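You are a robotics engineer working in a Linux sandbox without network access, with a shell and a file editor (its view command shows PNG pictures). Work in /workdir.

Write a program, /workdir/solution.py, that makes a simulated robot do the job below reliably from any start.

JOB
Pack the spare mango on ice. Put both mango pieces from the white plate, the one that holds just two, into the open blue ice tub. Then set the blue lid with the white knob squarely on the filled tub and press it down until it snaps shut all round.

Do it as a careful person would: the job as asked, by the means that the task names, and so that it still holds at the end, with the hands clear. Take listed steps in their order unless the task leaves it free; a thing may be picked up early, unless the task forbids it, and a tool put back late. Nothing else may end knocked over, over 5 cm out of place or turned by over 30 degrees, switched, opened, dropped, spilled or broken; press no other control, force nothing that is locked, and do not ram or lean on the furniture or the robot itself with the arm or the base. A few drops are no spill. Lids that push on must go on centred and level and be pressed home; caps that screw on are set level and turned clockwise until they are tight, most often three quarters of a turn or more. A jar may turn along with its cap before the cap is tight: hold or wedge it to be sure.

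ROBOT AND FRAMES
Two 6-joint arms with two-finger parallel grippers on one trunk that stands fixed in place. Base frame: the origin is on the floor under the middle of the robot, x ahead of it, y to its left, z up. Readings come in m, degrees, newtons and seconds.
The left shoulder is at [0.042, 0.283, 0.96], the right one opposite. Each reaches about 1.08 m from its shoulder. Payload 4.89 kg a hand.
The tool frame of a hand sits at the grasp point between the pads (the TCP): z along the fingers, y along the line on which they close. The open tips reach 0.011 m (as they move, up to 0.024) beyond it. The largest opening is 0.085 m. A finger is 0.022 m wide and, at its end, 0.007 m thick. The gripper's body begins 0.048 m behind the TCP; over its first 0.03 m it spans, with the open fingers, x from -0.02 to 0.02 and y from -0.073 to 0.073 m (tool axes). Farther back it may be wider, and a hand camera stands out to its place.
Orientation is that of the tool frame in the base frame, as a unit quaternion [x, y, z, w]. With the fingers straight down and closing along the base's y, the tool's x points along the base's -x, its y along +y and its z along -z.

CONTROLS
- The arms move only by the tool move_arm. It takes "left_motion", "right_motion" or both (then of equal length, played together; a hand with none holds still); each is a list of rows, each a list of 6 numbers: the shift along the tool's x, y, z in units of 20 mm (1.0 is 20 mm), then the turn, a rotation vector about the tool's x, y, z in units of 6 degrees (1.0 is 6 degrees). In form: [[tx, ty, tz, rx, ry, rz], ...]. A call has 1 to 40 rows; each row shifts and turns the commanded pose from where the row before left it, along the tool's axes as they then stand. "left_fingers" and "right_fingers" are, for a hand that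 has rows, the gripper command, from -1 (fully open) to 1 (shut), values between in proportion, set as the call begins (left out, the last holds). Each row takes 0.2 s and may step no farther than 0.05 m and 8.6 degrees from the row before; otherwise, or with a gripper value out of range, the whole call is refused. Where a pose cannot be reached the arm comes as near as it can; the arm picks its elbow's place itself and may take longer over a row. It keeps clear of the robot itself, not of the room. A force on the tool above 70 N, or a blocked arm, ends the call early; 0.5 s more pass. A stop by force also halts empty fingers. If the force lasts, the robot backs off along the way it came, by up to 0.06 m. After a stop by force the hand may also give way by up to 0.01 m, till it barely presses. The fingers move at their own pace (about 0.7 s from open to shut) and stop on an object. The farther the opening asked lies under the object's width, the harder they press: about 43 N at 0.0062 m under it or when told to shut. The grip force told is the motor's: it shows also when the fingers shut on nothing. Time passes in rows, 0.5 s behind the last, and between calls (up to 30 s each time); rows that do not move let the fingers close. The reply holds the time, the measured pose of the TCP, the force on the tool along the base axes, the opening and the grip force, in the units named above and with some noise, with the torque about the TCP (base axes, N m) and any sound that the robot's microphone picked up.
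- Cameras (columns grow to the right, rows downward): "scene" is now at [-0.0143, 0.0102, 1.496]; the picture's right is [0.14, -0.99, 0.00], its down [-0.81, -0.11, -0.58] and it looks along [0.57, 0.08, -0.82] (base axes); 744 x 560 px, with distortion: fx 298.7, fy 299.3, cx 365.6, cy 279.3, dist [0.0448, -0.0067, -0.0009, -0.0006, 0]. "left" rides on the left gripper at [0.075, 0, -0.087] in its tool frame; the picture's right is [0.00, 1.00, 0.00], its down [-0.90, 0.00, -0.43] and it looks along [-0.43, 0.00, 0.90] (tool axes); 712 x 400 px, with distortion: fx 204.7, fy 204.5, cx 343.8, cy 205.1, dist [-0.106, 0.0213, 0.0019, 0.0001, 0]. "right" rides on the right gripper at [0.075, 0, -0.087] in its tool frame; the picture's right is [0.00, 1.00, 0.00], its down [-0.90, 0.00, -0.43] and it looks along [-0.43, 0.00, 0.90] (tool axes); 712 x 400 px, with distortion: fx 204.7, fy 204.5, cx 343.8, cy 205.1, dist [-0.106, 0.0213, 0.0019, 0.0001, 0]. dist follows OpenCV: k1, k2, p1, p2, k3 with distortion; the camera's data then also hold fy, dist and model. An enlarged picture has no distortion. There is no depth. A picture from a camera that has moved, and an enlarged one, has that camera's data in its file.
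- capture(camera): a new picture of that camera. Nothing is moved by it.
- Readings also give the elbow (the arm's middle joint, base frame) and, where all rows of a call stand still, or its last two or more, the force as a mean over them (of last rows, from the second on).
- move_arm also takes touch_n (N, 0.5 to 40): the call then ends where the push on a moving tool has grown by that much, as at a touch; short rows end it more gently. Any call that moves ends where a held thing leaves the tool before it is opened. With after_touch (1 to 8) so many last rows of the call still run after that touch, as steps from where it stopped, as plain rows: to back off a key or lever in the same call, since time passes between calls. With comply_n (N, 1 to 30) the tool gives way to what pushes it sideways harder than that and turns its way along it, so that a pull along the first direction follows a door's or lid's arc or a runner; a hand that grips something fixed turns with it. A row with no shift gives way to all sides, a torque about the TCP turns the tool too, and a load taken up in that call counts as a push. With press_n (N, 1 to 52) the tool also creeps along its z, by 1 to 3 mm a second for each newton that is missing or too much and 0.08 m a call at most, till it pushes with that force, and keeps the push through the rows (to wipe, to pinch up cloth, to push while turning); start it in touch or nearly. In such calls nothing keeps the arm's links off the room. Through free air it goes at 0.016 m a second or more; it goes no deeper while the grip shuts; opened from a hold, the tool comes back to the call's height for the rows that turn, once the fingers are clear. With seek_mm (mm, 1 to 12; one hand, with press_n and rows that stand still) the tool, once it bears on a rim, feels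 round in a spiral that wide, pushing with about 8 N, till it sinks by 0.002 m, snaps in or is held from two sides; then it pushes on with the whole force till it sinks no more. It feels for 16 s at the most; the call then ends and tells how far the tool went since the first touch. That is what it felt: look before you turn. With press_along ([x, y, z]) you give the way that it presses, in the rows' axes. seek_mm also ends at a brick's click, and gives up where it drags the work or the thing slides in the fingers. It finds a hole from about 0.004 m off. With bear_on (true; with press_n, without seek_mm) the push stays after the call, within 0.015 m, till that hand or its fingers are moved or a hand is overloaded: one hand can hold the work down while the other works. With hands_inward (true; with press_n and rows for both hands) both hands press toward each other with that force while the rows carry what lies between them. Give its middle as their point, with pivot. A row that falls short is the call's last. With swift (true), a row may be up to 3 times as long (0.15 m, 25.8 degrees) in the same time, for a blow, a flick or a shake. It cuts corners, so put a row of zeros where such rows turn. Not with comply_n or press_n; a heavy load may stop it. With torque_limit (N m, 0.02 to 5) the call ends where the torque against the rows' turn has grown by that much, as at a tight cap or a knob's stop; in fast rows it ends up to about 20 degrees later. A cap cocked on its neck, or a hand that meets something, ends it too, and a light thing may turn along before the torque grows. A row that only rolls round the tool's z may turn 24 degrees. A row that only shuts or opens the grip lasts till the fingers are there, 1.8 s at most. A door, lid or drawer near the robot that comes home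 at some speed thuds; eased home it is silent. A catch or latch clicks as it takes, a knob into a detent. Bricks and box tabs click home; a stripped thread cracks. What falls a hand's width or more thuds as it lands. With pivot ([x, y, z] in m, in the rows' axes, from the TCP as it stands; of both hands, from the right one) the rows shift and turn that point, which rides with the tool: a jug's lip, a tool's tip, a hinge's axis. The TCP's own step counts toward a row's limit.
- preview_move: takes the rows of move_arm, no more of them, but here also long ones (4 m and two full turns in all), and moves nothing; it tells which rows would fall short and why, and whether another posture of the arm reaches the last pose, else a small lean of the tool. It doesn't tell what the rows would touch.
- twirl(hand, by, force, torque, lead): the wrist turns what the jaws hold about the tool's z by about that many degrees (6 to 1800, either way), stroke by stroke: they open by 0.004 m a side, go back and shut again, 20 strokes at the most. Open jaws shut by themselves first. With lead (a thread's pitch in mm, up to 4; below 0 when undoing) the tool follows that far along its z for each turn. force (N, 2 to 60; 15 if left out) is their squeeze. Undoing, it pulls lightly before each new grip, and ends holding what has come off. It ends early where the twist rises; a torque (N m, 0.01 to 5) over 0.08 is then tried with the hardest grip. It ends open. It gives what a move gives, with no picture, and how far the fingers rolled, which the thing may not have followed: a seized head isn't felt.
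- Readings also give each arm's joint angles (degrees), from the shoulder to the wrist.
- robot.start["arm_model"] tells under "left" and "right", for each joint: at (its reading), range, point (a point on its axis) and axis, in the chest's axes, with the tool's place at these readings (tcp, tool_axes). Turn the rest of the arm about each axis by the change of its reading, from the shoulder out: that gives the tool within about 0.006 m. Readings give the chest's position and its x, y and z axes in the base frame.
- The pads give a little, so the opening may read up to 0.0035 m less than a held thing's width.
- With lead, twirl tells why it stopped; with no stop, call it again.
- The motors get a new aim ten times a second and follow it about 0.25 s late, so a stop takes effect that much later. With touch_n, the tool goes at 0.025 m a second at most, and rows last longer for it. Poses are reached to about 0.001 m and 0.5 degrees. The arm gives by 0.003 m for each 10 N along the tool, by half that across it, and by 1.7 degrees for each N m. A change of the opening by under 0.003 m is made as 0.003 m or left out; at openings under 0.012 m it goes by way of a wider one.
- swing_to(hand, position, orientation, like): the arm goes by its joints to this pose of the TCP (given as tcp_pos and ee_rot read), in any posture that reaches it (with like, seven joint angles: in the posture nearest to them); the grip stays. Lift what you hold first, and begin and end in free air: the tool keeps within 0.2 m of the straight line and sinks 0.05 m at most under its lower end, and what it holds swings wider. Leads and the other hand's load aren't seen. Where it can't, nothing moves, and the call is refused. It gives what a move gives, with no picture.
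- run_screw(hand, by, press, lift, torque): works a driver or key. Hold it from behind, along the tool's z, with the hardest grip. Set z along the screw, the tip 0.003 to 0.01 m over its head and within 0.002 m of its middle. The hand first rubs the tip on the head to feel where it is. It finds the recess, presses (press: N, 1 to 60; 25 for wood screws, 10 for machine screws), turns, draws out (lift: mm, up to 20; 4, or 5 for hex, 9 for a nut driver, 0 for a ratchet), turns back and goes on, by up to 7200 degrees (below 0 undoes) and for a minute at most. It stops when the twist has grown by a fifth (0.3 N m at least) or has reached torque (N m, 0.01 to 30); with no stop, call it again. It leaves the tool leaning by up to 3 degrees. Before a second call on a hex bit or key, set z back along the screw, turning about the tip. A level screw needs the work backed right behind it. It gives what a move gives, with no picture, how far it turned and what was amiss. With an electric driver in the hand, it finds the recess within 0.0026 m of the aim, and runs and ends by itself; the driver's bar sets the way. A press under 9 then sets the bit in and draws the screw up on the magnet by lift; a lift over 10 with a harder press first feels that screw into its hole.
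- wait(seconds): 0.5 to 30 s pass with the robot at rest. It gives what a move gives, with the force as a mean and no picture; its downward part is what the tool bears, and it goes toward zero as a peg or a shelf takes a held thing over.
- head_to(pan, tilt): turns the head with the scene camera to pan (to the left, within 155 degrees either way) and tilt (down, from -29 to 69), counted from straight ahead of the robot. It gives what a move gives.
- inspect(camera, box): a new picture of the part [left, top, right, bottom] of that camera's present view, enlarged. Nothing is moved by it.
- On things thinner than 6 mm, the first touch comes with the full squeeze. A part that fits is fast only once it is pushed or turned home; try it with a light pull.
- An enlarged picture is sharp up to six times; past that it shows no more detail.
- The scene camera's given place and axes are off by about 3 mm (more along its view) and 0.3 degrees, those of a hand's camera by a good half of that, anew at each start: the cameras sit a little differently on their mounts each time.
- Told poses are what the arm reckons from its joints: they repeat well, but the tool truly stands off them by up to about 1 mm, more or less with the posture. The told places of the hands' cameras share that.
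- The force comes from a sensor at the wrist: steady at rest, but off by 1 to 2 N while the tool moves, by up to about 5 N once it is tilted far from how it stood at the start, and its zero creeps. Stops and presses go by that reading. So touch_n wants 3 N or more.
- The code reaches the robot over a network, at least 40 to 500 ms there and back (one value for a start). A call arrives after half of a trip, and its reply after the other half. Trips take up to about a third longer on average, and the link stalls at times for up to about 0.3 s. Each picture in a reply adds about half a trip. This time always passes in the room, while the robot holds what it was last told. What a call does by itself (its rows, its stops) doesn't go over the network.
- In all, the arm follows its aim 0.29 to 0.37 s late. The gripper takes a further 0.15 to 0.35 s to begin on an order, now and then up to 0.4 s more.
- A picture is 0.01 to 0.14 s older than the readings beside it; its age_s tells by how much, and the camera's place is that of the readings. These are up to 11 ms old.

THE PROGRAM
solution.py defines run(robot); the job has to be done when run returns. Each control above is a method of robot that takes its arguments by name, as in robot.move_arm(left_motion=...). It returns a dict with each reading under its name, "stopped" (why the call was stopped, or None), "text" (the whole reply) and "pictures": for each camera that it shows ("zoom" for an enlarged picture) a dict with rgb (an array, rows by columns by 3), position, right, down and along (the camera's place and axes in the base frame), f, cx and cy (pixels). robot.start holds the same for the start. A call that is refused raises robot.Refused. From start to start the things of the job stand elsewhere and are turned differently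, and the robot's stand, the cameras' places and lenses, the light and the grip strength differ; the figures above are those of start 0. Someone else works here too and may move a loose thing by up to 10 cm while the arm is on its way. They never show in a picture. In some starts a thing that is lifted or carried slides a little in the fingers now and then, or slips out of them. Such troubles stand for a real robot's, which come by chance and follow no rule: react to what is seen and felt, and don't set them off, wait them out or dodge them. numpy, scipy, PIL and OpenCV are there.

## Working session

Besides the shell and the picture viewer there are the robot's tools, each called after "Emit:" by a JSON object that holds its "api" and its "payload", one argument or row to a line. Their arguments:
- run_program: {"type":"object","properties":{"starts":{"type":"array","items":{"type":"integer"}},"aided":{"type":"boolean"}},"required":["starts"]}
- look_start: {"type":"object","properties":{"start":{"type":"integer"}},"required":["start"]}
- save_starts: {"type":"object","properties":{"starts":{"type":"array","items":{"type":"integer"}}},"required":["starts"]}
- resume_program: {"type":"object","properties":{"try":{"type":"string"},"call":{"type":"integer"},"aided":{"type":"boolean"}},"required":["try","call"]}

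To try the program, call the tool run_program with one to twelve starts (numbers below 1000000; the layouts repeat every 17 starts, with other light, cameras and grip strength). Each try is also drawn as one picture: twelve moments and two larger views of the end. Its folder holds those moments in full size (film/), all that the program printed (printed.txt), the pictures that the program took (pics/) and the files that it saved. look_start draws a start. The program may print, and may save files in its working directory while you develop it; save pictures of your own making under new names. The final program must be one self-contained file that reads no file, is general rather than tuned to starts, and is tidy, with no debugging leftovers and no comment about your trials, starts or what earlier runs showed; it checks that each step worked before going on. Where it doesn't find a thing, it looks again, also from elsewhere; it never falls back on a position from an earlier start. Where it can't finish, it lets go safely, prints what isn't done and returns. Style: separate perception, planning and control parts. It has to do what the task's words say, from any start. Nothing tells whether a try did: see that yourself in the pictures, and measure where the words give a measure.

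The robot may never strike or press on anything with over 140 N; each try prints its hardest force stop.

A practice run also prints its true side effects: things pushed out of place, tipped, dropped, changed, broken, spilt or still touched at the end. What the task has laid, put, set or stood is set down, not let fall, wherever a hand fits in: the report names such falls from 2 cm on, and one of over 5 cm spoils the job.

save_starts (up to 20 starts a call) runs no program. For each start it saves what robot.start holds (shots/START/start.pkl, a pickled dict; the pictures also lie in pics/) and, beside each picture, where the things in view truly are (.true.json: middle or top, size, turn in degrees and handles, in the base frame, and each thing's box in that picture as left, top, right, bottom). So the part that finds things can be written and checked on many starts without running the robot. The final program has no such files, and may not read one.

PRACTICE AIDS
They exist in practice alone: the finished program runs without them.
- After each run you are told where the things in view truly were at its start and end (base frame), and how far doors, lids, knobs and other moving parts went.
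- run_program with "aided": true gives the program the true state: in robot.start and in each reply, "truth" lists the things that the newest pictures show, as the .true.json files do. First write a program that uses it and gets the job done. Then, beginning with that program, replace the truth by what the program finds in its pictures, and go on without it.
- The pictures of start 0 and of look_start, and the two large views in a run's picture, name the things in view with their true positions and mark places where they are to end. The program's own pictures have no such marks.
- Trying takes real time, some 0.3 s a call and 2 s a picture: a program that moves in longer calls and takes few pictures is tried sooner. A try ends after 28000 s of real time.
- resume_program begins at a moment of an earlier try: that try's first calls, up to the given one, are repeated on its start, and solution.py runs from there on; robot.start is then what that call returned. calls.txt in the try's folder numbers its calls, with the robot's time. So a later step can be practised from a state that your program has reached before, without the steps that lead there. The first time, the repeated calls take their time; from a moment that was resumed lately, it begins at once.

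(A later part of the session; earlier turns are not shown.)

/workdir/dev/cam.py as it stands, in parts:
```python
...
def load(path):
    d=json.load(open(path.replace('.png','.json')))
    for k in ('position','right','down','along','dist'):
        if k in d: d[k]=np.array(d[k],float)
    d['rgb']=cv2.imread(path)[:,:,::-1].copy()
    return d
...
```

```bash
cd /workdir; cat $(ls -d runs/* | tail -1)/log.txt | cut -c1-200
```

```text
['stopped', 'text', 'taken', 'truth', 'pictures']
28.4 1.3:29.1/1.2 2.3:29.1/1.8 3.2:29.1/1.7 4.2:29.1/1.6 5.1:29.1/1.1 6.1:29.1/1.1
28.4 1.4:29.1/2.1 2.4:29.1/2.0 3.3:29.1/2.2 4.3:29.1/1.6 5.2:29.1/2.1 6.2:29.1/2.1
28.4 1.3:29.1/0.3 2.2:29.1/0.5 3.2:29.1/0.7 4.2:29.1/0.8 5.1:29.1/0.3 6.1:29.1/0.3
28.2 1.4:29.1/2.4 2.3:29.1/2.2 3.3:29.1/1.8 4.2:29.1/1.3 5.2:29.1/1.4 6.2:29.1/1.7
28.2 1.3:29.1/2.0 2.3:29.1/1.6 3.3:29.1/2.0 4.2:29.1/2.0 5.2:29.1/2.6 6.1:29.1/2.2
28.2 1.3:29.1/2.1 2.3:29.1/2.9 3.3:29.1/2.6 4.2:29.1/2.2 5.2:29.1/2.3 6.1:29.1/2.3
28.0 2.1:29.1/2.2 3.3:35.2/1.3 4.8:29.1/2.5 5.9:32.3/1.8 6.9:29.1/1.9 7.8:29.1/1.7
28.0 1.8:29.1/2.3 2.7:29.1/1.6 3.7:29.1/1.6 4.7:29.1/1.9 5.6:29.1/2.0 6.6:29.1/2.3
28.0 1.3:29.1/2.1 2.3:29.1/2.0 3.2:29.1/2.0 4.2:29.1/1.7 5.1:29.1/2.1 6.1:29.1/1.9
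27.8 2.1:36.0/1.8 3.7:29.1/7.3 5.0:30.1/0.2 6.5:29.1/2.1 7.6:29.1/1.0 9.2:29.1/2.1
27.8 2.0:29.1/1.9 3.8:29.1/1.8 5.2:37.6/0.9 6.7:29.1/5.0 7.8:29.1/23.6 9.4:38.1/0.1
27.8 1.9:29.1/3.4 3.5:29.1/3.5 4.7:34.4/1.5 6.6:29.1/2.1 7.8:35.5/2.0 9.7:29.1/1.7
27.6 1.6:29.1/23.3 2.5:29.1/23.8 3.5:29.1/23.3 4.5:29.1/23.4 5.4:29.1/23.7 6.4:29.1/23.6
27.6 1.1:29.1/22.9 2.1:29.1/23.0 3.1:29.1/22.7 4.3:29.1/23.0 5.2:29.1/22.8 6.2:29.1/22.4
27.6 1.5:29.1/22.8 2.5:29.1/23.2 3.5:29.1/22.8 4.4:29.1/22.6 5.4:29.1/22.5 6.3:29.1/22.8
27.4 1.5:29.1/22.8 2.5:29.1/23.4 3.5:29.1/23.5 4.4:29.1/23.2 5.4:29.1/23.4 6.3:29.1/23.3
27.4 1.6:29.1/23.7 2.5:29.1/23.8 3.5:29.1/23.2 4.4:29.1/23.6 5.4:29.1/23.1 6.3:29.1/23.8
27.4 1.5:29.1/23.6 2.5:29.1/23.4 3.4:29.1/23.6 4.4:29.1/23.7 5.3:29.1/23.5 6.3:29.1/23.8
27.2 1.6:29.1/18.1 2.5:29.1/17.9 3.5:29.1/18.1 4.4:29.1/19.0 5.4:29.1/18.6 6.3:29.1/17.9
27.2 1.6:29.1/18.9 2.5:29.1/18.6 3.5:29.1/18.9 4.5:29.1/18.4 5.4:29.1/18.1 6.4:29.1/18.9
27.2 1.5:29.1/18.3 2.5:29.1/18.0 3.4:29.1/18.2 4.4:29.1/18.3 5.3:29.1/18.4 6.3:29.1/18.2
27.0 1.5:29.1/18.2 2.5:29.1/18.3 3.5:29.1/18.2 4.4:29.1/19.1 5.4:29.1/18.1 6.3:29.1/18.6
27.0 1.6:29.1/18.4 2.9:29.1/18.5 3.8:29.1/18.4 4.8:29.1/18.2 5.8:29.1/18.5 6.7:29.1/18.0
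27.0 1.3:29.1/18.6 2.3:29.1/18.1 3.2:29.1/18.6 4.2:29.1/18.1 5.2:29.1/18.6 6.1:29.1/18.2
26.6 1.4:29.1/18.0 2.3:29.1/18.7 3.3:29.1/18.5 4.2:29.1/18.0 5.2:29.1/18.4 6.2:29.1/18.5
26.6 1.6:29.1/18.2 2.6:29.1/18.0 3.5:29.1/17.4 4.5:29.1/18.1 5.4:29.1/17.8 6.4:29.1/17.8
26.6 1.6:29.1/16.9 2.5:29.1/16.9 3.5:29.1/16.7 4.5:29.1/16.2 5.4:29.1/17.1 6.4:29.1/16.7
```

```bash
cd /workdir; cat > dev/p1_perception.py <<'E'
"""Pack two mango pieces in the ice tub, then put its lid on and press it till it snaps.

Perception turns pictures into places, planning turns places into hand poses, and control
moves the arms and checks every step. Metres, degrees and newtons; base frame throughout.
"""
from dataclasses import dataclass, field

import cv2
import numpy as np
from scipy import ndimage
from scipy.spatial.transform import Rotation

UP = np.array([0.0, 0.0, 1.0])

# The things' own measures. A profile lists (radius, height above the thing's foot).
TUB_WALL = [(0.0630, 0.000), (0.0650, 0.003), (0.0720, 0.0735), (0.0690, 0.076)]
TUB_RADIUS, TUB_INSIDE, TUB_HEIGHT = 0.072, 0.058, 0.076
ICE_HEIGHT = 0.031
LID_DISC = [(0.0725, 0.0045), (0.0730, 0.0060), (0.0725, 0.0090), (0.045, 0.0150)]
LID_KNOB = [(0.0080, 0.019), (0.0148, 0.0345), (0.0143, 0.0395), (0.0120, 0.042)]
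LID_RADIUS, LID_HEIGHT, LID_PLUG = 0.073, 0.042, 0.004
PLATE_RADIUS, PLATE_HEIGHT, PLATE_FLOOR = 0.100, 0.020, 0.006
PIECE_AREA, PIECE_HEIGHT = 0.00105, 0.022

# Where a worktop within the arms' reach can be.
REACH_X, REACH_Y, WORKTOP_RANGE = (0.25, 1.00), (-0.75, 0.75), (0.66, 1.04)


# ======================================================================================
# Perception
# ======================================================================================

class View:
    """One picture with its camera model and white-balanced colour maps."""

    def __init__(self, picture):
        self.position = np.asarray(picture["position"], float)
        self.axes = np.array([picture["right"], picture["down"], picture["along"]], float)
        self.focal = np.array([picture["f"], picture.get("fy", picture["f"])], float)
        self.centre = np.array([picture["cx"], picture["cy"]], float)
        self.dist = np.asarray(picture.get("dist", np.zeros(5)), float)
        rgb = np.asarray(picture["rgb"], np.float32)
        self.size = np.array(rgb.shape[1::-1])
        red, green, blue = cv2.split(cv2.GaussianBlur(rgb / self._white(rgb), (0, 0), 0.7))
        self.light = (red + green + blue) / 3
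        self.tint = (blue - red) / (blue + red + 0.1)
        green_share = (green - np.minimum(red, blue)) / (np.abs(blue - red) + 0.02)
        self.blue = np.clip((self.tint - 0.06) / 0.16, 0, 1) * (green_share > 0.3)
        self.yellow = (self.tint < -0.27) & (green_share > 0.3) & (green < 1.15 * red) & (red > 0.25)

    @staticmethod
    def _white(rgb):
        """The colour of the picture's bright, nearly grey parts."""
        pixels = rgb[::4, ::4].reshape(-1, 3)
        high, low = pixels.max(1), pixels.min(1)
        grey = pixels[(high - low < 0.25 * high) & (high > 40) & (high < 252)]
        if len(grey) < 50:
            return np.full(3, max(float(high.mean()), 1.0), np.float32)
        return np.median(grey[grey.sum(1) >= np.median(grey.sum(1))], axis=0)

    def pinhole(self, points):
        """Undistorted picture coordinates of points, and their depths."""
        local = (np.asarray(points, float) - self.position) @ self.axes.T
        return local[..., :2] / np.maximum(local[..., 2:], 1e-3), local[..., 2]

    def _distort(self, flat):
        k1, k2, p1, p2, k3 = self.dist
        x, y = flat[..., 0], flat[..., 1]
        r2 = np.minimum(x * x + y * y, 5.0)
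        gain = 1 + r2 * (k1 + r2 * (k2 + r2 * k3))
        return np.stack([x * gain + 2 * p1 * x * y + p2 * (r2 + 2 * x * x),
                         y * gain + 2 * p2 * x * y + p1 * (r2 + 2 * y * y)], -1)

    def project(self, points):
        flat, depth = self.pinhole(points)
        pixels = self._distort(np.clip(flat, -4, 4)) * self.focal + self.centre
        return np.where(depth[..., None] > 0.01, pixels, -1e4)

    def rays(self, pixels):
        seen = (np.asarray(pixels, float) - self.centre) / self.focal
        flat = seen.copy()
        for _ in range(12):
            flat += seen - self._distort(flat)
        return flat @ self.axes[:2] + self.axes[2]

    def on_plane(self, pixels, z):
        """Where the pixels' rays meet the level plane at height z."""
        rays = self.rays(pixels)
        return self.position + rays * (z - self.position[2]) / np.minimum(rays[..., 2:], -1e-3)

    def shows(self, points, margin=0):
        pixels = self.project(points)
        return np.all((pixels >= margin) & (pixels <= self.size - 1 - margin), axis=-1)

    def read(self, channel, pixels):
        pixels = np.asarray(pixels, np.float32)
        rows = pixels.reshape(-1, pixels.shape[-2], 2)
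        values = cv2.remap(channel.astype(np.float32), rows[..., 0], rows[..., 1], cv2.INTER_LINEAR)
        return values.reshape(pixels.shape[:-1])

    def box_round(self, point, radius):
        """The picture box, of the picture's own shape, that holds a ball round the point."""
        half = radius * self.focal[0] / max(float(self.pinhole(point)[1]), 0.05)
        half = np.clip(half / self.size[1], 1 / 12, 0.49) * self.size
        middle = np.clip(self.project(point), half, self.size - half)
        return [int(v) for v in (*np.ceil(middle - half), *np.floor(middle + half))]


def circle(radius, count=72):
    angles = np.linspace(0, 2 * np.pi, count, endpoint=False)
    return radius * np.stack([np.cos(angles), np.sin(angles), np.zeros(count)], -1)


def level_distance(a, b):
    return float(np.hypot(a[0] - b[0], a[1] - b[1]))


@dataclass
class Round:
    """The tub or the lid: the middle of its foot, its axis, and how much outline was seen."""
    foot: np.ndarray
    axis: np.ndarray = field(default_factory=UP.copy)
    seen: float = 0.0

    @property
    def tilt(self):
        return float(np.degrees(np.arccos(np.clip(self.axis[2], -1, 1))))

    def at(self, height):
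        return self.foot + height * self.axis

    def points(self, profile):
        turn = Rotation.align_vectors([self.axis], [UP])[0]
        return self.foot + turn.apply(np.vstack([circle(r) + z * UP for r, z in profile]))


def silhouette(view, points, count):
    """Evenly spaced points of a convex solid's outline, and their outward normals in the picture."""
    flat = view.pinhole(points)[0]
    hull = cv2.convexHull((flat * 1000).astype(np.float32), returnPoints=False)[:, 0]
    hull = np.append(hull, hull[0])
    length = np.append(0, np.cumsum(np.linalg.norm(np.diff(flat[hull], axis=0), axis=1)))
    marks = np.linspace(0, length[-1], count, endpoint=False)
    outline = np.stack([np.interp(marks, length, points[hull, k]) for k in range(3)], -1)
    pixels = view.project(outline)
    along = np.roll(pixels, -1, 0) - np.roll(pixels, 1, 0)
    normals = along[:, ::-1] * [1, -1] / (np.linalg.norm(along, axis=1, keepdims=True) + 1e-9)
    return outline, normals * np.sign(np.sum(normals * (pixels - pixels.mean(0))))


def blue_edges(view, pixels, normals, reach, blue_inside):
    """How far along each normal blue meets something bright that is not blue, and if it does."""
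    steps = np.arange(-reach - 3, reach + 3.01, 0.5)
    way = normals if blue_inside else -normals
    line = pixels[:, None] + steps[:, None] * way[:, None]
    tint, light = view.read(view.tint, line), view.read(view.light, line)
    inner, outer = np.roll(tint, 5, 1), np.roll(tint, -5, 1)
    edge = (inner > 0.15) & (inner - outer > 0.1) & (outer < 0.6 * inner) & (np.roll(light, -5, 1) > 0.3)
    edge &= np.all((line > 3) & (line < view.size - 4), -1) & (np.abs(steps) <= reach)
    fall = (np.roll(tint, 2, 1) - np.roll(tint, -2, 1)) * edge
    best = np.argmax(fall * (1 - 0.3 * np.abs(steps) / reach), 1)
    near = np.abs(steps - steps[best, None]) <= 2
    weight = np.maximum(np.roll(tint, 1, 1) - np.roll(tint, -1, 1), 0) ** 2 * near
    offset = (weight * steps).sum(1) / (weight.sum(1) + 1e-12)
    return offset * (1 if blue_inside else -1), fall.max(1) > 0


def fit_round(view, parts, guess, free_height=True, free_tilt=False, reach=0.012):
    """Shift (and tilt) a solid of revolution till its outline lies on the picture's edges.

    parts: (profile, blue inside, number of outline points). Returns the fitted Round and the
    share of each part's outline that lies on an edge.
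    """
    thing = Round(guess.foot.copy(), guess.axis.copy())
    stiffness = np.diag([1e-3, 1e-3, 1e-3 if free_height else 1e7] + [2e-3 if free_tilt else 1e7] * 2)
    shares = [0.0] * len(parts)
    for share_of_reach in (1, 0.7, 0.4, 0.25, 0.15, 0.15):
        depth = float(view.pinhole(thing.at(0.03))[1])
        if depth < 0.05 or not view.shows(thing.at(0.03), margin=-100):
            return thing, [0.0] * len(parts)
        pixel = depth / view.focal[0]
        span = max(reach * share_of_reach / pixel, 2.5)
        slopes, gaps, shares = [], [], []
        for profile, blue_inside, count in parts:
            outline, normals = silhouette(view, thing.points(profile), count)
            pixels = view.project(outline)
            offset, found = blue_edges(view, pixels, normals, span, blue_inside)
            moves = [*np.eye(3), *(np.cross(a, outline - thing.foot) for a in np.eye(3)[:2])]
            slope = [np.sum((view.project(outline + 1e-4 * m) - pixels) * normals, 1) / 1e-4 for m in moves]
            slopes.append(np.array(slope).T[found] * pixel)
            gaps.append(offset[found] * pixel)
            shares.append(float(np.mean(found & (np.abs(offset) * pixel < max(0.0012, 0.8 * pixel)))))
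        slopes, gaps = np.vstack(slopes), np.concatenate(gaps)
        if len(gaps) < 12:
            return thing, [0.0] * len(parts)
        step, scale = np.zeros(5), max(span * pixel / 6, 0.4 * pixel)
        for _ in range(6):
            weighted = slopes.T / (1 + ((gaps - slopes @ step) / scale) ** 2)
            step = np.linalg.solve(weighted @ slopes + stiffness, weighted @ gaps)
        thing = Round(thing.foot + step[:3], Rotation.from_rotvec([*step[3:], 0]).apply(thing.axis))
    thing.seen = shares[0]
    return thing, shares


def blue_share(view, points):
    points = points[view.shows(points)]
    return float(view.read(view.blue, view.project(points)).mean()) if len(points) else 0.0


def fit_tub(view, guess, least=0.5, is_open=True, **options):
    """The tub near the guess, or None."""
    tub, (share,) = fit_round(view, [(TUB_WALL, True, 140)], Round(guess.foot), **options)
    hollow = blue_share(view, circle(0.045) + tub.at(TUB_HEIGHT)) < 0.3
    return tub if share >= least and (hollow or not is_open) else None


def fit_lid(view, guess, least=0.5, **options):
    """The lid near the guess, knob up, or None."""
    lid, (disc, knob) = fit_round(view, [(LID_DISC, True, 120), (LID_KNOB, False, 40)], guess, **options)
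    return lid if disc >= least and knob >= 0.2 else None


def scan(view, kind, foot_z):
    """Candidates (score, Round) for the "tub" or the "lid" standing at that height, best first."""
    cell = 0.004
    xs, ys = np.arange(*REACH_X, cell), np.arange(*REACH_Y, cell)
    top_z = foot_z + (TUB_HEIGHT - 0.002 if kind == "tub" else 0.009)
    grid = np.stack([*np.meshgrid(xs, ys, indexing="ij"), np.full((len(xs), len(ys)), top_z)], -1)
    blue = view.read(view.blue, view.project(grid))
    a, b = np.mgrid[-24:25, -24:25] * cell
    radius = np.hypot(a, b)

    def mean(low, high, where=True):
        kernel = ((radius >= low) & (radius <= high) & where).astype(np.float32)
        return cv2.filter2D(blue, -1, kernel / kernel.sum(), borderType=cv2.BORDER_CONSTANT)

    halves = (a > 0, a < 0, b > 0, b < 0)
    if kind == "tub":
        score = np.min([mean(0.063, 0.071, h) for h in halves], 0) - mean(0, 0.056) - 0.5 * mean(0.078, 0.09)
    else:
        score = np.min([mean(0.03, 0.069, h) for h in halves], 0) - mean(0.077, 0.09)
    peaks = np.argwhere((score == ndimage.maximum_filter(score, 15)) & (score > 0.2))
    found = [(float(score[i, j]), Round(np.array([xs[i], ys[j], foot_z]))) for i, j in peaks]
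    return sorted(found, key=lambda item: -item[0])[:3]


def find_round(view, kind, foot_z, **options):
    """The "tub" or the "lid" anywhere in the picture at about that height, or None."""
    fit = fit_tub if kind == "tub" else fit_lid
    for _, guess in scan(view, kind, foot_z):
        thing = fit(view, guess, **options)
        if thing is not None and abs(thing.foot[2] - foot_z) < 0.05:
            return thing
    return None


def find_worktop(view):
    """The height at which the open tub and the lid best show their known sizes, or None."""
    heights = np.arange(*WORKTOP_RANGE, 0.025)
    scores = [sum(max([s for s, _ in scan(view, kind, z)], default=0) for kind in ("tub", "lid"))
              for z in heights]
    for k in np.argsort(scores)[::-1][:3]:
        tub = find_round(view, "tub", heights[k])
        if tub is not None:
            return float(tub.foot[2])
    return None


@dataclass
class Piece:
    """A mango piece: its middle, its outline on the level plane through it, and its area."""
    centre: np.ndarray
    outline: np.ndarray
    area: float


def yellow_blobs(view):
    """Pixel outlines of the mango-coloured patches."""
    mask = cv2.morphologyEx(view.yellow.astype(np.uint8), cv2.MORPH_CLOSE, np.ones((3, 3), np.uint8))
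    contours = cv2.findContours(mask, cv2.RETR_EXTERNAL, cv2.CHAIN_APPROX_NONE)[0]
    return [c[:, 0].astype(float) for c in contours if cv2.contourArea(c) >= 12]


def as_piece(view, outline):
    """A Piece from an outline on a level plane; its area is as if seen from straight above."""
    moments = cv2.moments((outline[:, :2] * 1000).astype(np.float32))
    if moments["m00"] < 1:
        return Piece(outline.mean(0), outline, 0.0)
    centre = np.array([moments["m10"] / moments["m00"] / 1000, moments["m01"] / moments["m00"] / 1000,
                       outline[0, 2]])
    slant = level_distance(centre, view.position) / abs(view.position[2] - centre[2])
    return Piece(centre, outline, moments["m00"] * 1e-6 / np.hypot(1, 0.7 * slant))


def split_pair(outline):
    """Cut the outline of two touching pieces at its waist."""
    count = len(outline)
    marks = np.arange(0, count, max(count // 60, 1))
    cuts = [(i, j) for i in marks for j in marks if 0.38 * count < j - i < 0.62 * count]
    i, j = min(cuts, key=lambda cut: np.linalg.norm(outline[cut[0]] - outline[cut[1]]))
    return outline[i:j + 1], np.vstack([outline[j:], outline[:i + 1]])


def find_pieces(view, support_z):
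    """All patches of a mango piece's colour and size that lie on a support at that height."""
    pieces = []
    for blob in yellow_blobs(view):
        if np.any(blob < 1) or np.any(blob > view.size - 2):
            continue
        piece = as_piece(view, view.on_plane(blob, support_z + PIECE_HEIGHT / 2))
        if 1.5 * PIECE_AREA < piece.area < 2.5 * PIECE_AREA:
            pieces += [as_piece(view, half) for half in split_pair(piece.outline)]
        elif 0.35 * PIECE_AREA < piece.area <= 1.5 * PIECE_AREA:
            pieces.append(piece)
    return [p for p in pieces if REACH_X[0] < p.centre[0] < REACH_X[1] and abs(p.centre[1]) < REACH_Y[1]]


def find_plate(view, near, worktop):
    """The best place for a plate's rim round a point: (middle, contrast along most of the rim)."""
    shifts = np.mgrid[-0.06:0.0601:0.003, -0.06:0.0601:0.003].reshape(2, -1).T
    middles = np.column_stack([near[:2] + shifts, np.full(len(shifts), worktop + PLATE_HEIGHT)])
    rings = [view.read(view.light, view.project(middles[:, None] + circle(PLATE_RADIUS + d, 48)))
             for d in (-0.005, -0.001, 0.003)]
    contrast = np.percentile(np.ptp(rings, axis=0), 35, axis=1)
    return middles[np.argmax(contrast)], float(contrast.max())


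def find_plated_pair(view, worktop):
    """The pieces on the white plate that holds just two, or None."""
    pieces = find_pieces(view, worktop + PLATE_FLOOR)
    choices = []
    for k, first in enumerate(pieces):
        for second in pieces[k + 1:]:
            if level_distance(first.centre, second.centre) > 1.6 * PLATE_RADIUS:
                continue
            plate, contrast = find_plate(view, (first.centre + second.centre) / 2, worktop)
            held = [p for p in pieces if level_distance(p.centre, plate) < PLATE_RADIUS]
            face = view.project(np.vstack([plate + circle(r) for r in (0.03, 0.05, 0.07, 0.09)]))
            white = np.mean((np.abs(view.read(view.tint, face)) < 0.15) & (view.read(view.light, face) > 0.55))
            if len(held) == 2 and white > 0.75 and contrast > 0.02:
                choices.append((white + contrast, held))
    return max(choices, key=lambda choice: choice[0])[1] if choices else None
E
cat > dev/ev1.py <<'E'
import sys,glob,pickle,json,time; sys.path.insert(0,'/workdir/dev')
from p1_perception import *
np.set_printoptions(precision=1,suppress=True)
for s in sorted(int(x.split('/')[1]) for x in glob.glob('shots/*')):
    d=pickle.load(open(f'shots/{s}/start.pkl','rb'))
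    T=[t for c in ('scene','left','right') for t in json.load(open(f'shots/{s}/pics/000_{c}.true.json'))['things']]
    tr=lambda n:[np.array(t['centre']) for t in T if t['name']==n]
    t0=time.time(); v=View(d['pictures']['scene']); z=find_worktop(v); t1=time.time()-t0
    if z is None: print(s,'NO WORKTOP'); continue
    o='%d z%.3f %.1fs'%(s,z,t1)
    for kind,n in(('tub','ice tub'),('lid','ice tub lid')):
        a=find_round(v,kind,z,free_height=False)
        o+=' %s %s'%(kind,'NONE' if a is None else '%s %.2f'%((a.foot-tr(n)[0])[:2]*1000,a.seen))
    pp=find_plated_pair(v,z)
    o+=' all %d pair '%len(find_pieces(v,z+.006))+('NONE' if pp is None else ' '.join('%.0f/%.2f'%(min(level_distance(p.centre,m) for m in tr('mango piece'))*1000,p.area/PIECE_AREA) for p in pp))
    if pp: 
        pl,c=find_plate(v,(pp[0].centre+pp[1].centre)/2,z); o+=' plate %s %.3f'%((pl-(pp[0].centre+pp[1].centre)/2)[:2]*1000,c)
    print(o)
E
python3 dev/ev1.py
```

```text
0 z0.844 0.9s tub [3.5 2.1] 0.74 lid [-0.6  2.5] 1.00 all 2 pair 7/0.71 5/0.61 plate [ 3. -3.] 0.143
1 z0.846 0.8s tub [2.3 7.8] 0.79 lid [2.1 7.6] 1.00 all 2 pair 9/0.72 12/0.75 plate [ 0. -3.] 0.156
2 NO WORKTOP
3 z0.853 0.8s tub [2.4 3. ] 0.85 lid [1.1 3. ] 1.00 all 2 pair 5/0.70 6/0.75 plate [-3.  0.] 0.177
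4 z0.853 0.9s tub [2.7 4.4] 0.75 lid [-0.   4.3] 1.00 all 2 pair 8/0.67 6/0.59 plate [ 0. -3.] 0.159
5 z0.851 0.8s tub [0.7 5.1] 0.91 lid [-0.8  5.7] 1.00 all 2 pair 9/0.73 7/0.73 plate [0. 0.] 0.120
6 z0.857 0.8s tub [3.  0.7] 0.77 lid [1.  1.3] 1.00 all 2 pair 3/0.68 5/0.77 plate [-3.  0.] 0.208
7 z0.848 0.8s tub [-1.6 -0.6] 0.74 lid [-4.3 -1.1] 1.00 all 2 pair 3/0.68 2/0.57 plate [ 0. -3.] 0.143
8 z0.852 0.8s tub [ 4.4 -1.6] 0.68 lid [ 4.4 -2.3] 1.00 all 2 pair 4/0.66 5/0.66 plate [ 0. -3.] 0.133
9 z0.845 0.8s tub [2.9 5.1] 0.78 lid [0.2 5.6] 1.00 all 2 pair 7/0.67 10/0.72 plate [0. 0.] 0.150
10 NO WORKTOP
11 NO WORKTOP
12 z0.854 0.8s tub [ 5.5 -1.2] 0.71 lid [ 3.9 -1.1] 1.00 all 2 pair 4/0.58 6/0.63 plate [ 0. -3.] 0.086
13 z0.850 0.8s tub NONE lid [ 6.8 -1.5] 1.00 all 2 pair 7/0.65 6/0.59 plate [-3.  0.] 0.120
14 z0.852 0.8s tub [3.3 1.5] 0.81 lid [0.9 1.4] 1.00 all 2 pair 6/0.80 4/0.76 plate [0. 0.] 0.251
15 z0.845 0.8s tub NONE lid [ 9.6 -2.9] 1.00 all 2 pair 11/0.70 12/0.74 plate [0. 0.] 0.167
16 z0.847 0.8s tub [-2.4  1.1] 0.86 lid [-3.9  0.6] 1.00 all 2 pair 5/0.78 4/0.71 plate [0. 0.] 0.144
```

```bash
cd /workdir; ls; ls dev runs; cat dev/p1_perception.py
```

```text
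dev
pics
runs
shots
solution.py
start0
summ.py
dev:
aided1.py
base.py
cam.py
ev1.py
mont.py
p1_perception.py
proxy.py

runs:
002_start0
003_start0
004_start0
005_start0
006_start0
007_start0
008_start0
009_start0
010_start1
010_start2
010_start3
010_start4
010_start5
010_start6
011_start1
"""Pack two mango pieces in the ice tub, then put its lid on and press it till it snaps.

Perception turns pictures into places, planning turns places into hand poses, and control
moves the arms and checks every step. Metres, degrees and newtons; base frame throughout.
"""
from dataclasses import dataclass, field

import cv2
import numpy as np
from scipy import ndimage
from scipy.spatial.transform import Rotation

UP = np.array([0.0, 0.0, 1.0])

# The things' own measures. A profile lists (radius, height above the thing's foot).
TUB_WALL = [(0.0630, 0.000), (0.0650, 0.003), (0.0720, 0.0735), (0.0690, 0.076)]
TUB_RADIUS, TUB_INSIDE, TUB_HEIGHT = 0.072, 0.058, 0.076
ICE_HEIGHT = 0.031
LID_DISC = [(0.0725, 0.0045), (0.0730, 0.0060), (0.0725, 0.0090), (0.045, 0.0150)]
LID_KNOB = [(0.0080, 0.019), (0.0148, 0.0345), (0.0143, 0.0395), (0.0120, 0.042)]
LID_RADIUS, LID_HEIGHT, LID_PLUG = 0.073, 0.042, 0.004
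PLATE_RADIUS, PLATE_HEIGHT, PLATE_FLOOR = 0.100, 0.020, 0.006
PIECE_AREA, PIECE_HEIGHT = 0.00105, 0.022

# Where a worktop within the arms' reach can be.
REACH_X, REACH_Y, WORKTOP_RANGE = (0.25, 1.00), (-0.75, 0.75), (0.66, 1.04)


# ======================================================================================
# Perception
# ======================================================================================

class View:
    """One picture with its camera model and white-balanced colour maps."""

    def __init__(self, picture):
        self.position = np.asarray(picture["position"], float)
        self.axes = np.array([picture["right"], picture["down"], picture["along"]], float)
        self.focal = np.array([picture["f"], picture.get("fy", picture["f"])], float)
        self.centre = np.array([picture["cx"], picture["cy"]], float)
        self.dist = np.asarray(picture.get("dist", np.zeros(5)), float)
        rgb = np.asarray(picture["rgb"], np.float32)
        self.size = np.array(rgb.shape[1::-1])
        red, green, blue = cv2.split(cv2.GaussianBlur(rgb / self._white(rgb), (0, 0), 0.7))
        self.light = (red + green + blue) / 3
        self.tint = (blue - red) / (blue + red + 0.1)
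        green_share = (green - np.minimum(red, blue)) / (np.abs(blue - red) + 0.02)
        self.blue = np.clip((self.tint - 0.06) / 0.16, 0, 1) * (green_share > 0.3)
        self.yellow = (self.tint < -0.27) & (green_share > 0.3) & (green < 1.15 * red) & (red > 0.25)

    @staticmethod
    def _white(rgb):
        """The colour of the picture's bright, nearly grey parts."""
        pixels = rgb[::4, ::4].reshape(-1, 3)
        high, low = pixels.max(1), pixels.min(1)
        grey = pixels[(high - low < 0.25 * high) & (high > 40) & (high < 252)]
        if len(grey) < 50:
            return np.full(3, max(float(high.mean()), 1.0), np.float32)
        return np.median(grey[grey.sum(1) >= np.median(grey.sum(1))], axis=0)

    def pinhole(self, points):
        """Undistorted picture coordinates of points, and their depths."""
        local = (np.asarray(points, float) - self.position) @ self.axes.T
        return local[..., :2] / np.maximum(local[..., 2:], 1e-3), local[..., 2]

    def _distort(self, flat):
        k1, k2, p1, p2, k3 = self.dist
        x, y = flat[..., 0], flat[..., 1]
        r2 = np.minimum(x * x + y * y, 5.0)
        gain = 1 + r2 * (k1 + r2 * (k2 + r2 * k3))
        return np.stack([x * gain + 2 * p1 * x * y + p2 * (r2 + 2 * x * x),
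                         y * gain + 2 * p2 * x * y + p1 * (r2 + 2 * y * y)], -1)

    def project(self, points):
        flat, depth = self.pinhole(points)
        pixels = self._distort(np.clip(flat, -4, 4)) * self.focal + self.centre
        return np.where(depth[..., None] > 0.01, pixels, -1e4)

    def rays(self, pixels):
        seen = (np.asarray(pixels, float) - self.centre) / self.focal
        flat = seen.copy()
        for _ in range(12):
            flat += seen - self._distort(flat)
        return flat @ self.axes[:2] + self.axes[2]

    def on_plane(self, pixels, z):
        """Where the pixels' rays meet the level plane at height z."""
        rays = self.rays(pixels)
        return self.position + rays * (z - self.position[2]) / np.minimum(rays[..., 2:], -1e-3)

    def shows(self, points, margin=0):
        pixels = self.project(points)
        return np.all((pixels >= margin) & (pixels <= self.size - 1 - margin), axis=-1)

    def read(self, channel, pixels):
        pixels = np.asarray(pixels, np.float32)
        rows = pixels.reshape(-1, pixels.shape[-2], 2)
        values = cv2.remap(channel.astype(np.float32), rows[..., 0], rows[..., 1], cv2.INTER_LINEAR)
        return values.reshape(pixels.shape[:-1])

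    def box_round(self, point, radius):
        """The picture box, of the picture's own shape, that holds a ball round the point."""
        half = radius * self.focal[0] / max(float(self.pinhole(point)[1]), 0.05)
        half = np.clip(half / self.size[1], 1 / 12, 0.49) * self.size
        middle = np.clip(self.project(point), half, self.size - half)
        return [int(v) for v in (*np.ceil(middle - half), *np.floor(middle + half))]


def circle(radius, count=72):
    angles = np.linspace(0, 2 * np.pi, count, endpoint=False)
    return radius * np.stack([np.cos(angles), np.sin(angles), np.zeros(count)], -1)


def level_distance(a, b):
    return float(np.hypot(a[0] - b[0], a[1] - b[1]))


@dataclass
class Round:
    """The tub or the lid: the middle of its foot, its axis, and how much outline was seen."""
    foot: np.ndarray
    axis: np.ndarray = field(default_factory=UP.copy)
    seen: float = 0.0

    @property
    def tilt(self):
        return float(np.degrees(np.arccos(np.clip(self.axis[2], -1, 1))))

    def at(self, height):
        return self.foot + height * self.axis

    def points(self, profile):
        turn = Rotation.align_vectors([self.axis], [UP])[0]
        return self.foot + turn.apply(np.vstack([circle(r) + z * UP for r, z in profile]))


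def silhouette(view, points, count):
    """Evenly spaced points of a convex solid's outline, and their outward normals in the picture."""
    flat = view.pinhole(points)[0]
    hull = cv2.convexHull((flat * 1000).astype(np.float32), returnPoints=False)[:, 0]
    hull = np.append(hull, hull[0])
    length = np.append(0, np.cumsum(np.linalg.norm(np.diff(flat[hull], axis=0), axis=1)))
    marks = np.linspace(0, length[-1], count, endpoint=False)
    outline = np.stack([np.interp(marks, length, points[hull, k]) for k in range(3)], -1)
    pixels = view.project(outline)
    along = np.roll(pixels, -1, 0) - np.roll(pixels, 1, 0)
    normals = along[:, ::-1] * [1, -1] / (np.linalg.norm(along, axis=1, keepdims=True) + 1e-9)
    return outline, normals * np.sign(np.sum(normals * (pixels - pixels.mean(0))))


def blue_edges(view, pixels, normals, reach, blue_inside):
    """How far along each normal blue meets something bright that is not blue, and if it does."""
    steps = np.arange(-reach - 3, reach + 3.01, 0.5)
    way = normals if blue_inside else -normals
    line = pixels[:, None] + steps[:, None] * way[:, None]
    tint, light = view.read(view.tint, line), view.read(view.light, line)
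    inner, outer = np.roll(tint, 5, 1), np.roll(tint, -5, 1)
    edge = (inner > 0.15) & (inner - outer > 0.1) & (outer < 0.6 * inner) & (np.roll(light, -5, 1) > 0.3)
    edge &= np.all((line > 3) & (line < view.size - 4), -1) & (np.abs(steps) <= reach)
    fall = (np.roll(tint, 2, 1) - np.roll(tint, -2, 1)) * edge
    best = np.argmax(fall * (1 - 0.3 * np.abs(steps) / reach), 1)
    near = np.abs(steps - steps[best, None]) <= 2
    weight = np.maximum(np.roll(tint, 1, 1) - np.roll(tint, -1, 1), 0) ** 2 * near
    offset = (weight * steps).sum(1) / (weight.sum(1) + 1e-12)
    return offset * (1 if blue_inside else -1), fall.max(1) > 0


def fit_round(view, parts, guess, free_height=True, free_tilt=False, reach=0.012):
    """Shift (and tilt) a solid of revolution till its outline lies on the picture's edges.

    parts: (profile, blue inside, number of outline points). Returns the fitted Round and the
    share of each part's outline that lies on an edge.
    """
    thing = Round(guess.foot.copy(), guess.axis.copy())
    stiffness = np.diag([1e-3, 1e-3, 1e-3 if free_height else 1e7] + [2e-3 if free_tilt else 1e7] * 2)
    shares = [0.0] * len(parts)
    for share_of_reach in (1, 0.7, 0.4, 0.25, 0.15, 0.15):
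        depth = float(view.pinhole(thing.at(0.03))[1])
        if depth < 0.05 or not view.shows(thing.at(0.03), margin=-100):
            return thing, [0.0] * len(parts)
        pixel = depth / view.focal[0]
        span = max(reach * share_of_reach / pixel, 2.5)
        slopes, gaps, shares = [], [], []
        for profile, blue_inside, count in parts:
            outline, normals = silhouette(view, thing.points(profile), count)
            pixels = view.project(outline)
            offset, found = blue_edges(view, pixels, normals, span, blue_inside)
            moves = [*np.eye(3), *(np.cross(a, outline - thing.foot) for a in np.eye(3)[:2])]
            slope = [np.sum((view.project(outline + 1e-4 * m) - pixels) * normals, 1) / 1e-4 for m in moves]
            slopes.append(np.array(slope).T[found] * pixel)
            gaps.append(offset[found] * pixel)
            shares.append(float(np.mean(found & (np.abs(offset) * pixel < max(0.0012, 0.8 * pixel)))))
        slopes, gaps = np.vstack(slopes), np.concatenate(gaps)
        if len(gaps) < 12:
            return thing, [0.0] * len(parts)
        step, scale = np.zeros(5), max(span * pixel / 6, 0.4 * pixel)
        for _ in range(6):
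            weighted = slopes.T / (1 + ((gaps - slopes @ step) / scale) ** 2)
            step = np.linalg.solve(weighted @ slopes + stiffness, weighted @ gaps)
        thing = Round(thing.foot + step[:3], Rotation.from_rotvec([*step[3:], 0]).apply(thing.axis))
    thing.seen = shares[0]
    return thing, shares


def blue_share(view, points):
    points = points[view.shows(points)]
    return float(view.read(view.blue, view.project(points)).mean()) if len(points) else 0.0


def fit_tub(view, guess, least=0.5, is_open=True, **options):
    """The tub near the guess, or None."""
    tub, (share,) = fit_round(view, [(TUB_WALL, True, 140)], Round(guess.foot), **options)
    hollow = blue_share(view, circle(0.045) + tub.at(TUB_HEIGHT)) < 0.3
    return tub if share >= least and (hollow or not is_open) else None


def fit_lid(view, guess, least=0.5, **options):
    """The lid near the guess, knob up, or None."""
    lid, (disc, knob) = fit_round(view, [(LID_DISC, True, 120), (LID_KNOB, False, 40)], guess, **options)
    return lid if disc >= least and knob >= 0.2 else None


def scan(view, kind, foot_z):
    """Candidates (score, Round) for the "tub" or the "lid" standing at that height, best first."""
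    cell = 0.004
    xs, ys = np.arange(*REACH_X, cell), np.arange(*REACH_Y, cell)
    top_z = foot_z + (TUB_HEIGHT - 0.002 if kind == "tub" else 0.009)
    grid = np.stack([*np.meshgrid(xs, ys, indexing="ij"), np.full((len(xs), len(ys)), top_z)], -1)
    blue = view.read(view.blue, view.project(grid))
    a, b = np.mgrid[-24:25, -24:25] * cell
    radius = np.hypot(a, b)

    def mean(low, high, where=True):
        kernel = ((radius >= low) & (radius <= high) & where).astype(np.float32)
        return cv2.filter2D(blue, -1, kernel / kernel.sum(), borderType=cv2.BORDER_CONSTANT)

    halves = (a > 0, a < 0, b > 0, b < 0)
    if kind == "tub":
        score = np.min([mean(0.063, 0.071, h) for h in halves], 0) - mean(0, 0.056) - 0.5 * mean(0.078, 0.09)
    else:
        score = np.min([mean(0.03, 0.069, h) for h in halves], 0) - mean(0.077, 0.09)
    peaks = np.argwhere((score == ndimage.maximum_filter(score, 15)) & (score > 0.2))
    found = [(float(score[i, j]), Round(np.array([xs[i], ys[j], foot_z]))) for i, j in peaks]
    return sorted(found, key=lambda item: -item[0])[:3]


def find_round(view, kind, foot_z, **options):
    """The "tub" or the "lid" anywhere in the picture at about that height, or None."""
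    fit = fit_tub if kind == "tub" else fit_lid
    for _, guess in scan(view, kind, foot_z):
        thing = fit(view, guess, **options)
        if thing is not None and abs(thing.foot[2] - foot_z) < 0.05:
            return thing
    return None


def find_worktop(view):
    """The height at which the open tub and the lid best show their known sizes, or None."""
    heights = np.arange(*WORKTOP_RANGE, 0.025)
    scores = [sum(max([s for s, _ in scan(view, kind, z)], default=0) for kind in ("tub", "lid"))
              for z in heights]
    for k in np.argsort(scores)[::-1][:3]:
        tub = find_round(view, "tub", heights[k])
        if tub is not None:
            return float(tub.foot[2])
    return None


@dataclass
class Piece:
    """A mango piece: its middle, its outline on the level plane through it, and its area."""
    centre: np.ndarray
    outline: np.ndarray
    area: float


def yellow_blobs(view):
    """Pixel outlines of the mango-coloured patches."""
    mask = cv2.morphologyEx(view.yellow.astype(np.uint8), cv2.MORPH_CLOSE, np.ones((3, 3), np.uint8))
    contours = cv2.findContours(mask, cv2.RETR_EXTERNAL, cv2.CHAIN_APPROX_NONE)[0]
    return [c[:, 0].astype(float) for c in contours if cv2.contourArea(c) >= 12]


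def as_piece(view, outline):
    """A Piece from an outline on a level plane; its area is as if seen from straight above."""
    moments = cv2.moments((outline[:, :2] * 1000).astype(np.float32))
    if moments["m00"] < 1:
        return Piece(outline.mean(0), outline, 0.0)
    centre = np.array([moments["m10"] / moments["m00"] / 1000, moments["m01"] / moments["m00"] / 1000,
                       outline[0, 2]])
    slant = level_distance(centre, view.position) / abs(view.position[2] - centre[2])
    return Piece(centre, outline, moments["m00"] * 1e-6 / np.hypot(1, 0.7 * slant))


def split_pair(outline):
    """Cut the outline of two touching pieces at its waist."""
    count = len(outline)
    marks = np.arange(0, count, max(count // 60, 1))
    cuts = [(i, j) for i in marks for j in marks if 0.38 * count < j - i < 0.62 * count]
    i, j = min(cuts, key=lambda cut: np.linalg.norm(outline[cut[0]] - outline[cut[1]]))
    return outline[i:j + 1], np.vstack([outline[j:], outline[:i + 1]])


def find_pieces(view, support_z):
    """All patches of a mango piece's colour and size that lie on a support at that height."""
    pieces = []
    for blob in yellow_blobs(view):
        if np.any(blob < 1) or np.any(blob > view.size - 2):
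            continue
        piece = as_piece(view, view.on_plane(blob, support_z + PIECE_HEIGHT / 2))
        if 1.5 * PIECE_AREA < piece.area < 2.5 * PIECE_AREA:
            pieces += [as_piece(view, half) for half in split_pair(piece.outline)]
        elif 0.35 * PIECE_AREA < piece.area <= 1.5 * PIECE_AREA:
            pieces.append(piece)
    return [p for p in pieces if REACH_X[0] < p.centre[0] < REACH_X[1] and abs(p.centre[1]) < REACH_Y[1]]


def find_plate(view, near, worktop):
    """The best place for a plate's rim round a point: (middle, contrast along most of the rim)."""
    shifts = np.mgrid[-0.06:0.0601:0.003, -0.06:0.0601:0.003].reshape(2, -1).T
    middles = np.column_stack([near[:2] + shifts, np.full(len(shifts), worktop + PLATE_HEIGHT)])
    rings = [view.read(view.light, view.project(middles[:, None] + circle(PLATE_RADIUS + d, 48)))
             for d in (-0.005, -0.001, 0.003)]
    contrast = np.percentile(np.ptp(rings, axis=0), 35, axis=1)
    return middles[np.argmax(contrast)], float(contrast.max())


def find_plated_pair(view, worktop):
    """The pieces on the white plate that holds just two, or None."""
    pieces = find_pieces(view, worktop + PLATE_FLOOR)
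    choices = []
    for k, first in enumerate(pieces):
        for second in pieces[k + 1:]:
            if level_distance(first.centre, second.centre) > 1.6 * PLATE_RADIUS:
                continue
            plate, contrast = find_plate(view, (first.centre + second.centre) / 2, worktop)
            held = [p for p in pieces if level_distance(p.centre, plate) < PLATE_RADIUS]
            face = view.project(np.vstack([plate + circle(r) for r in (0.03, 0.05, 0.07, 0.09)]))
            white = np.mean((np.abs(view.read(view.tint, face)) < 0.15) & (view.read(view.light, face) > 0.55))
            if len(held) == 2 and white > 0.75 and contrast > 0.02:
                choices.append((white + contrast, held))
    return max(choices, key=lambda choice: choice[0])[1] if choices else None
```

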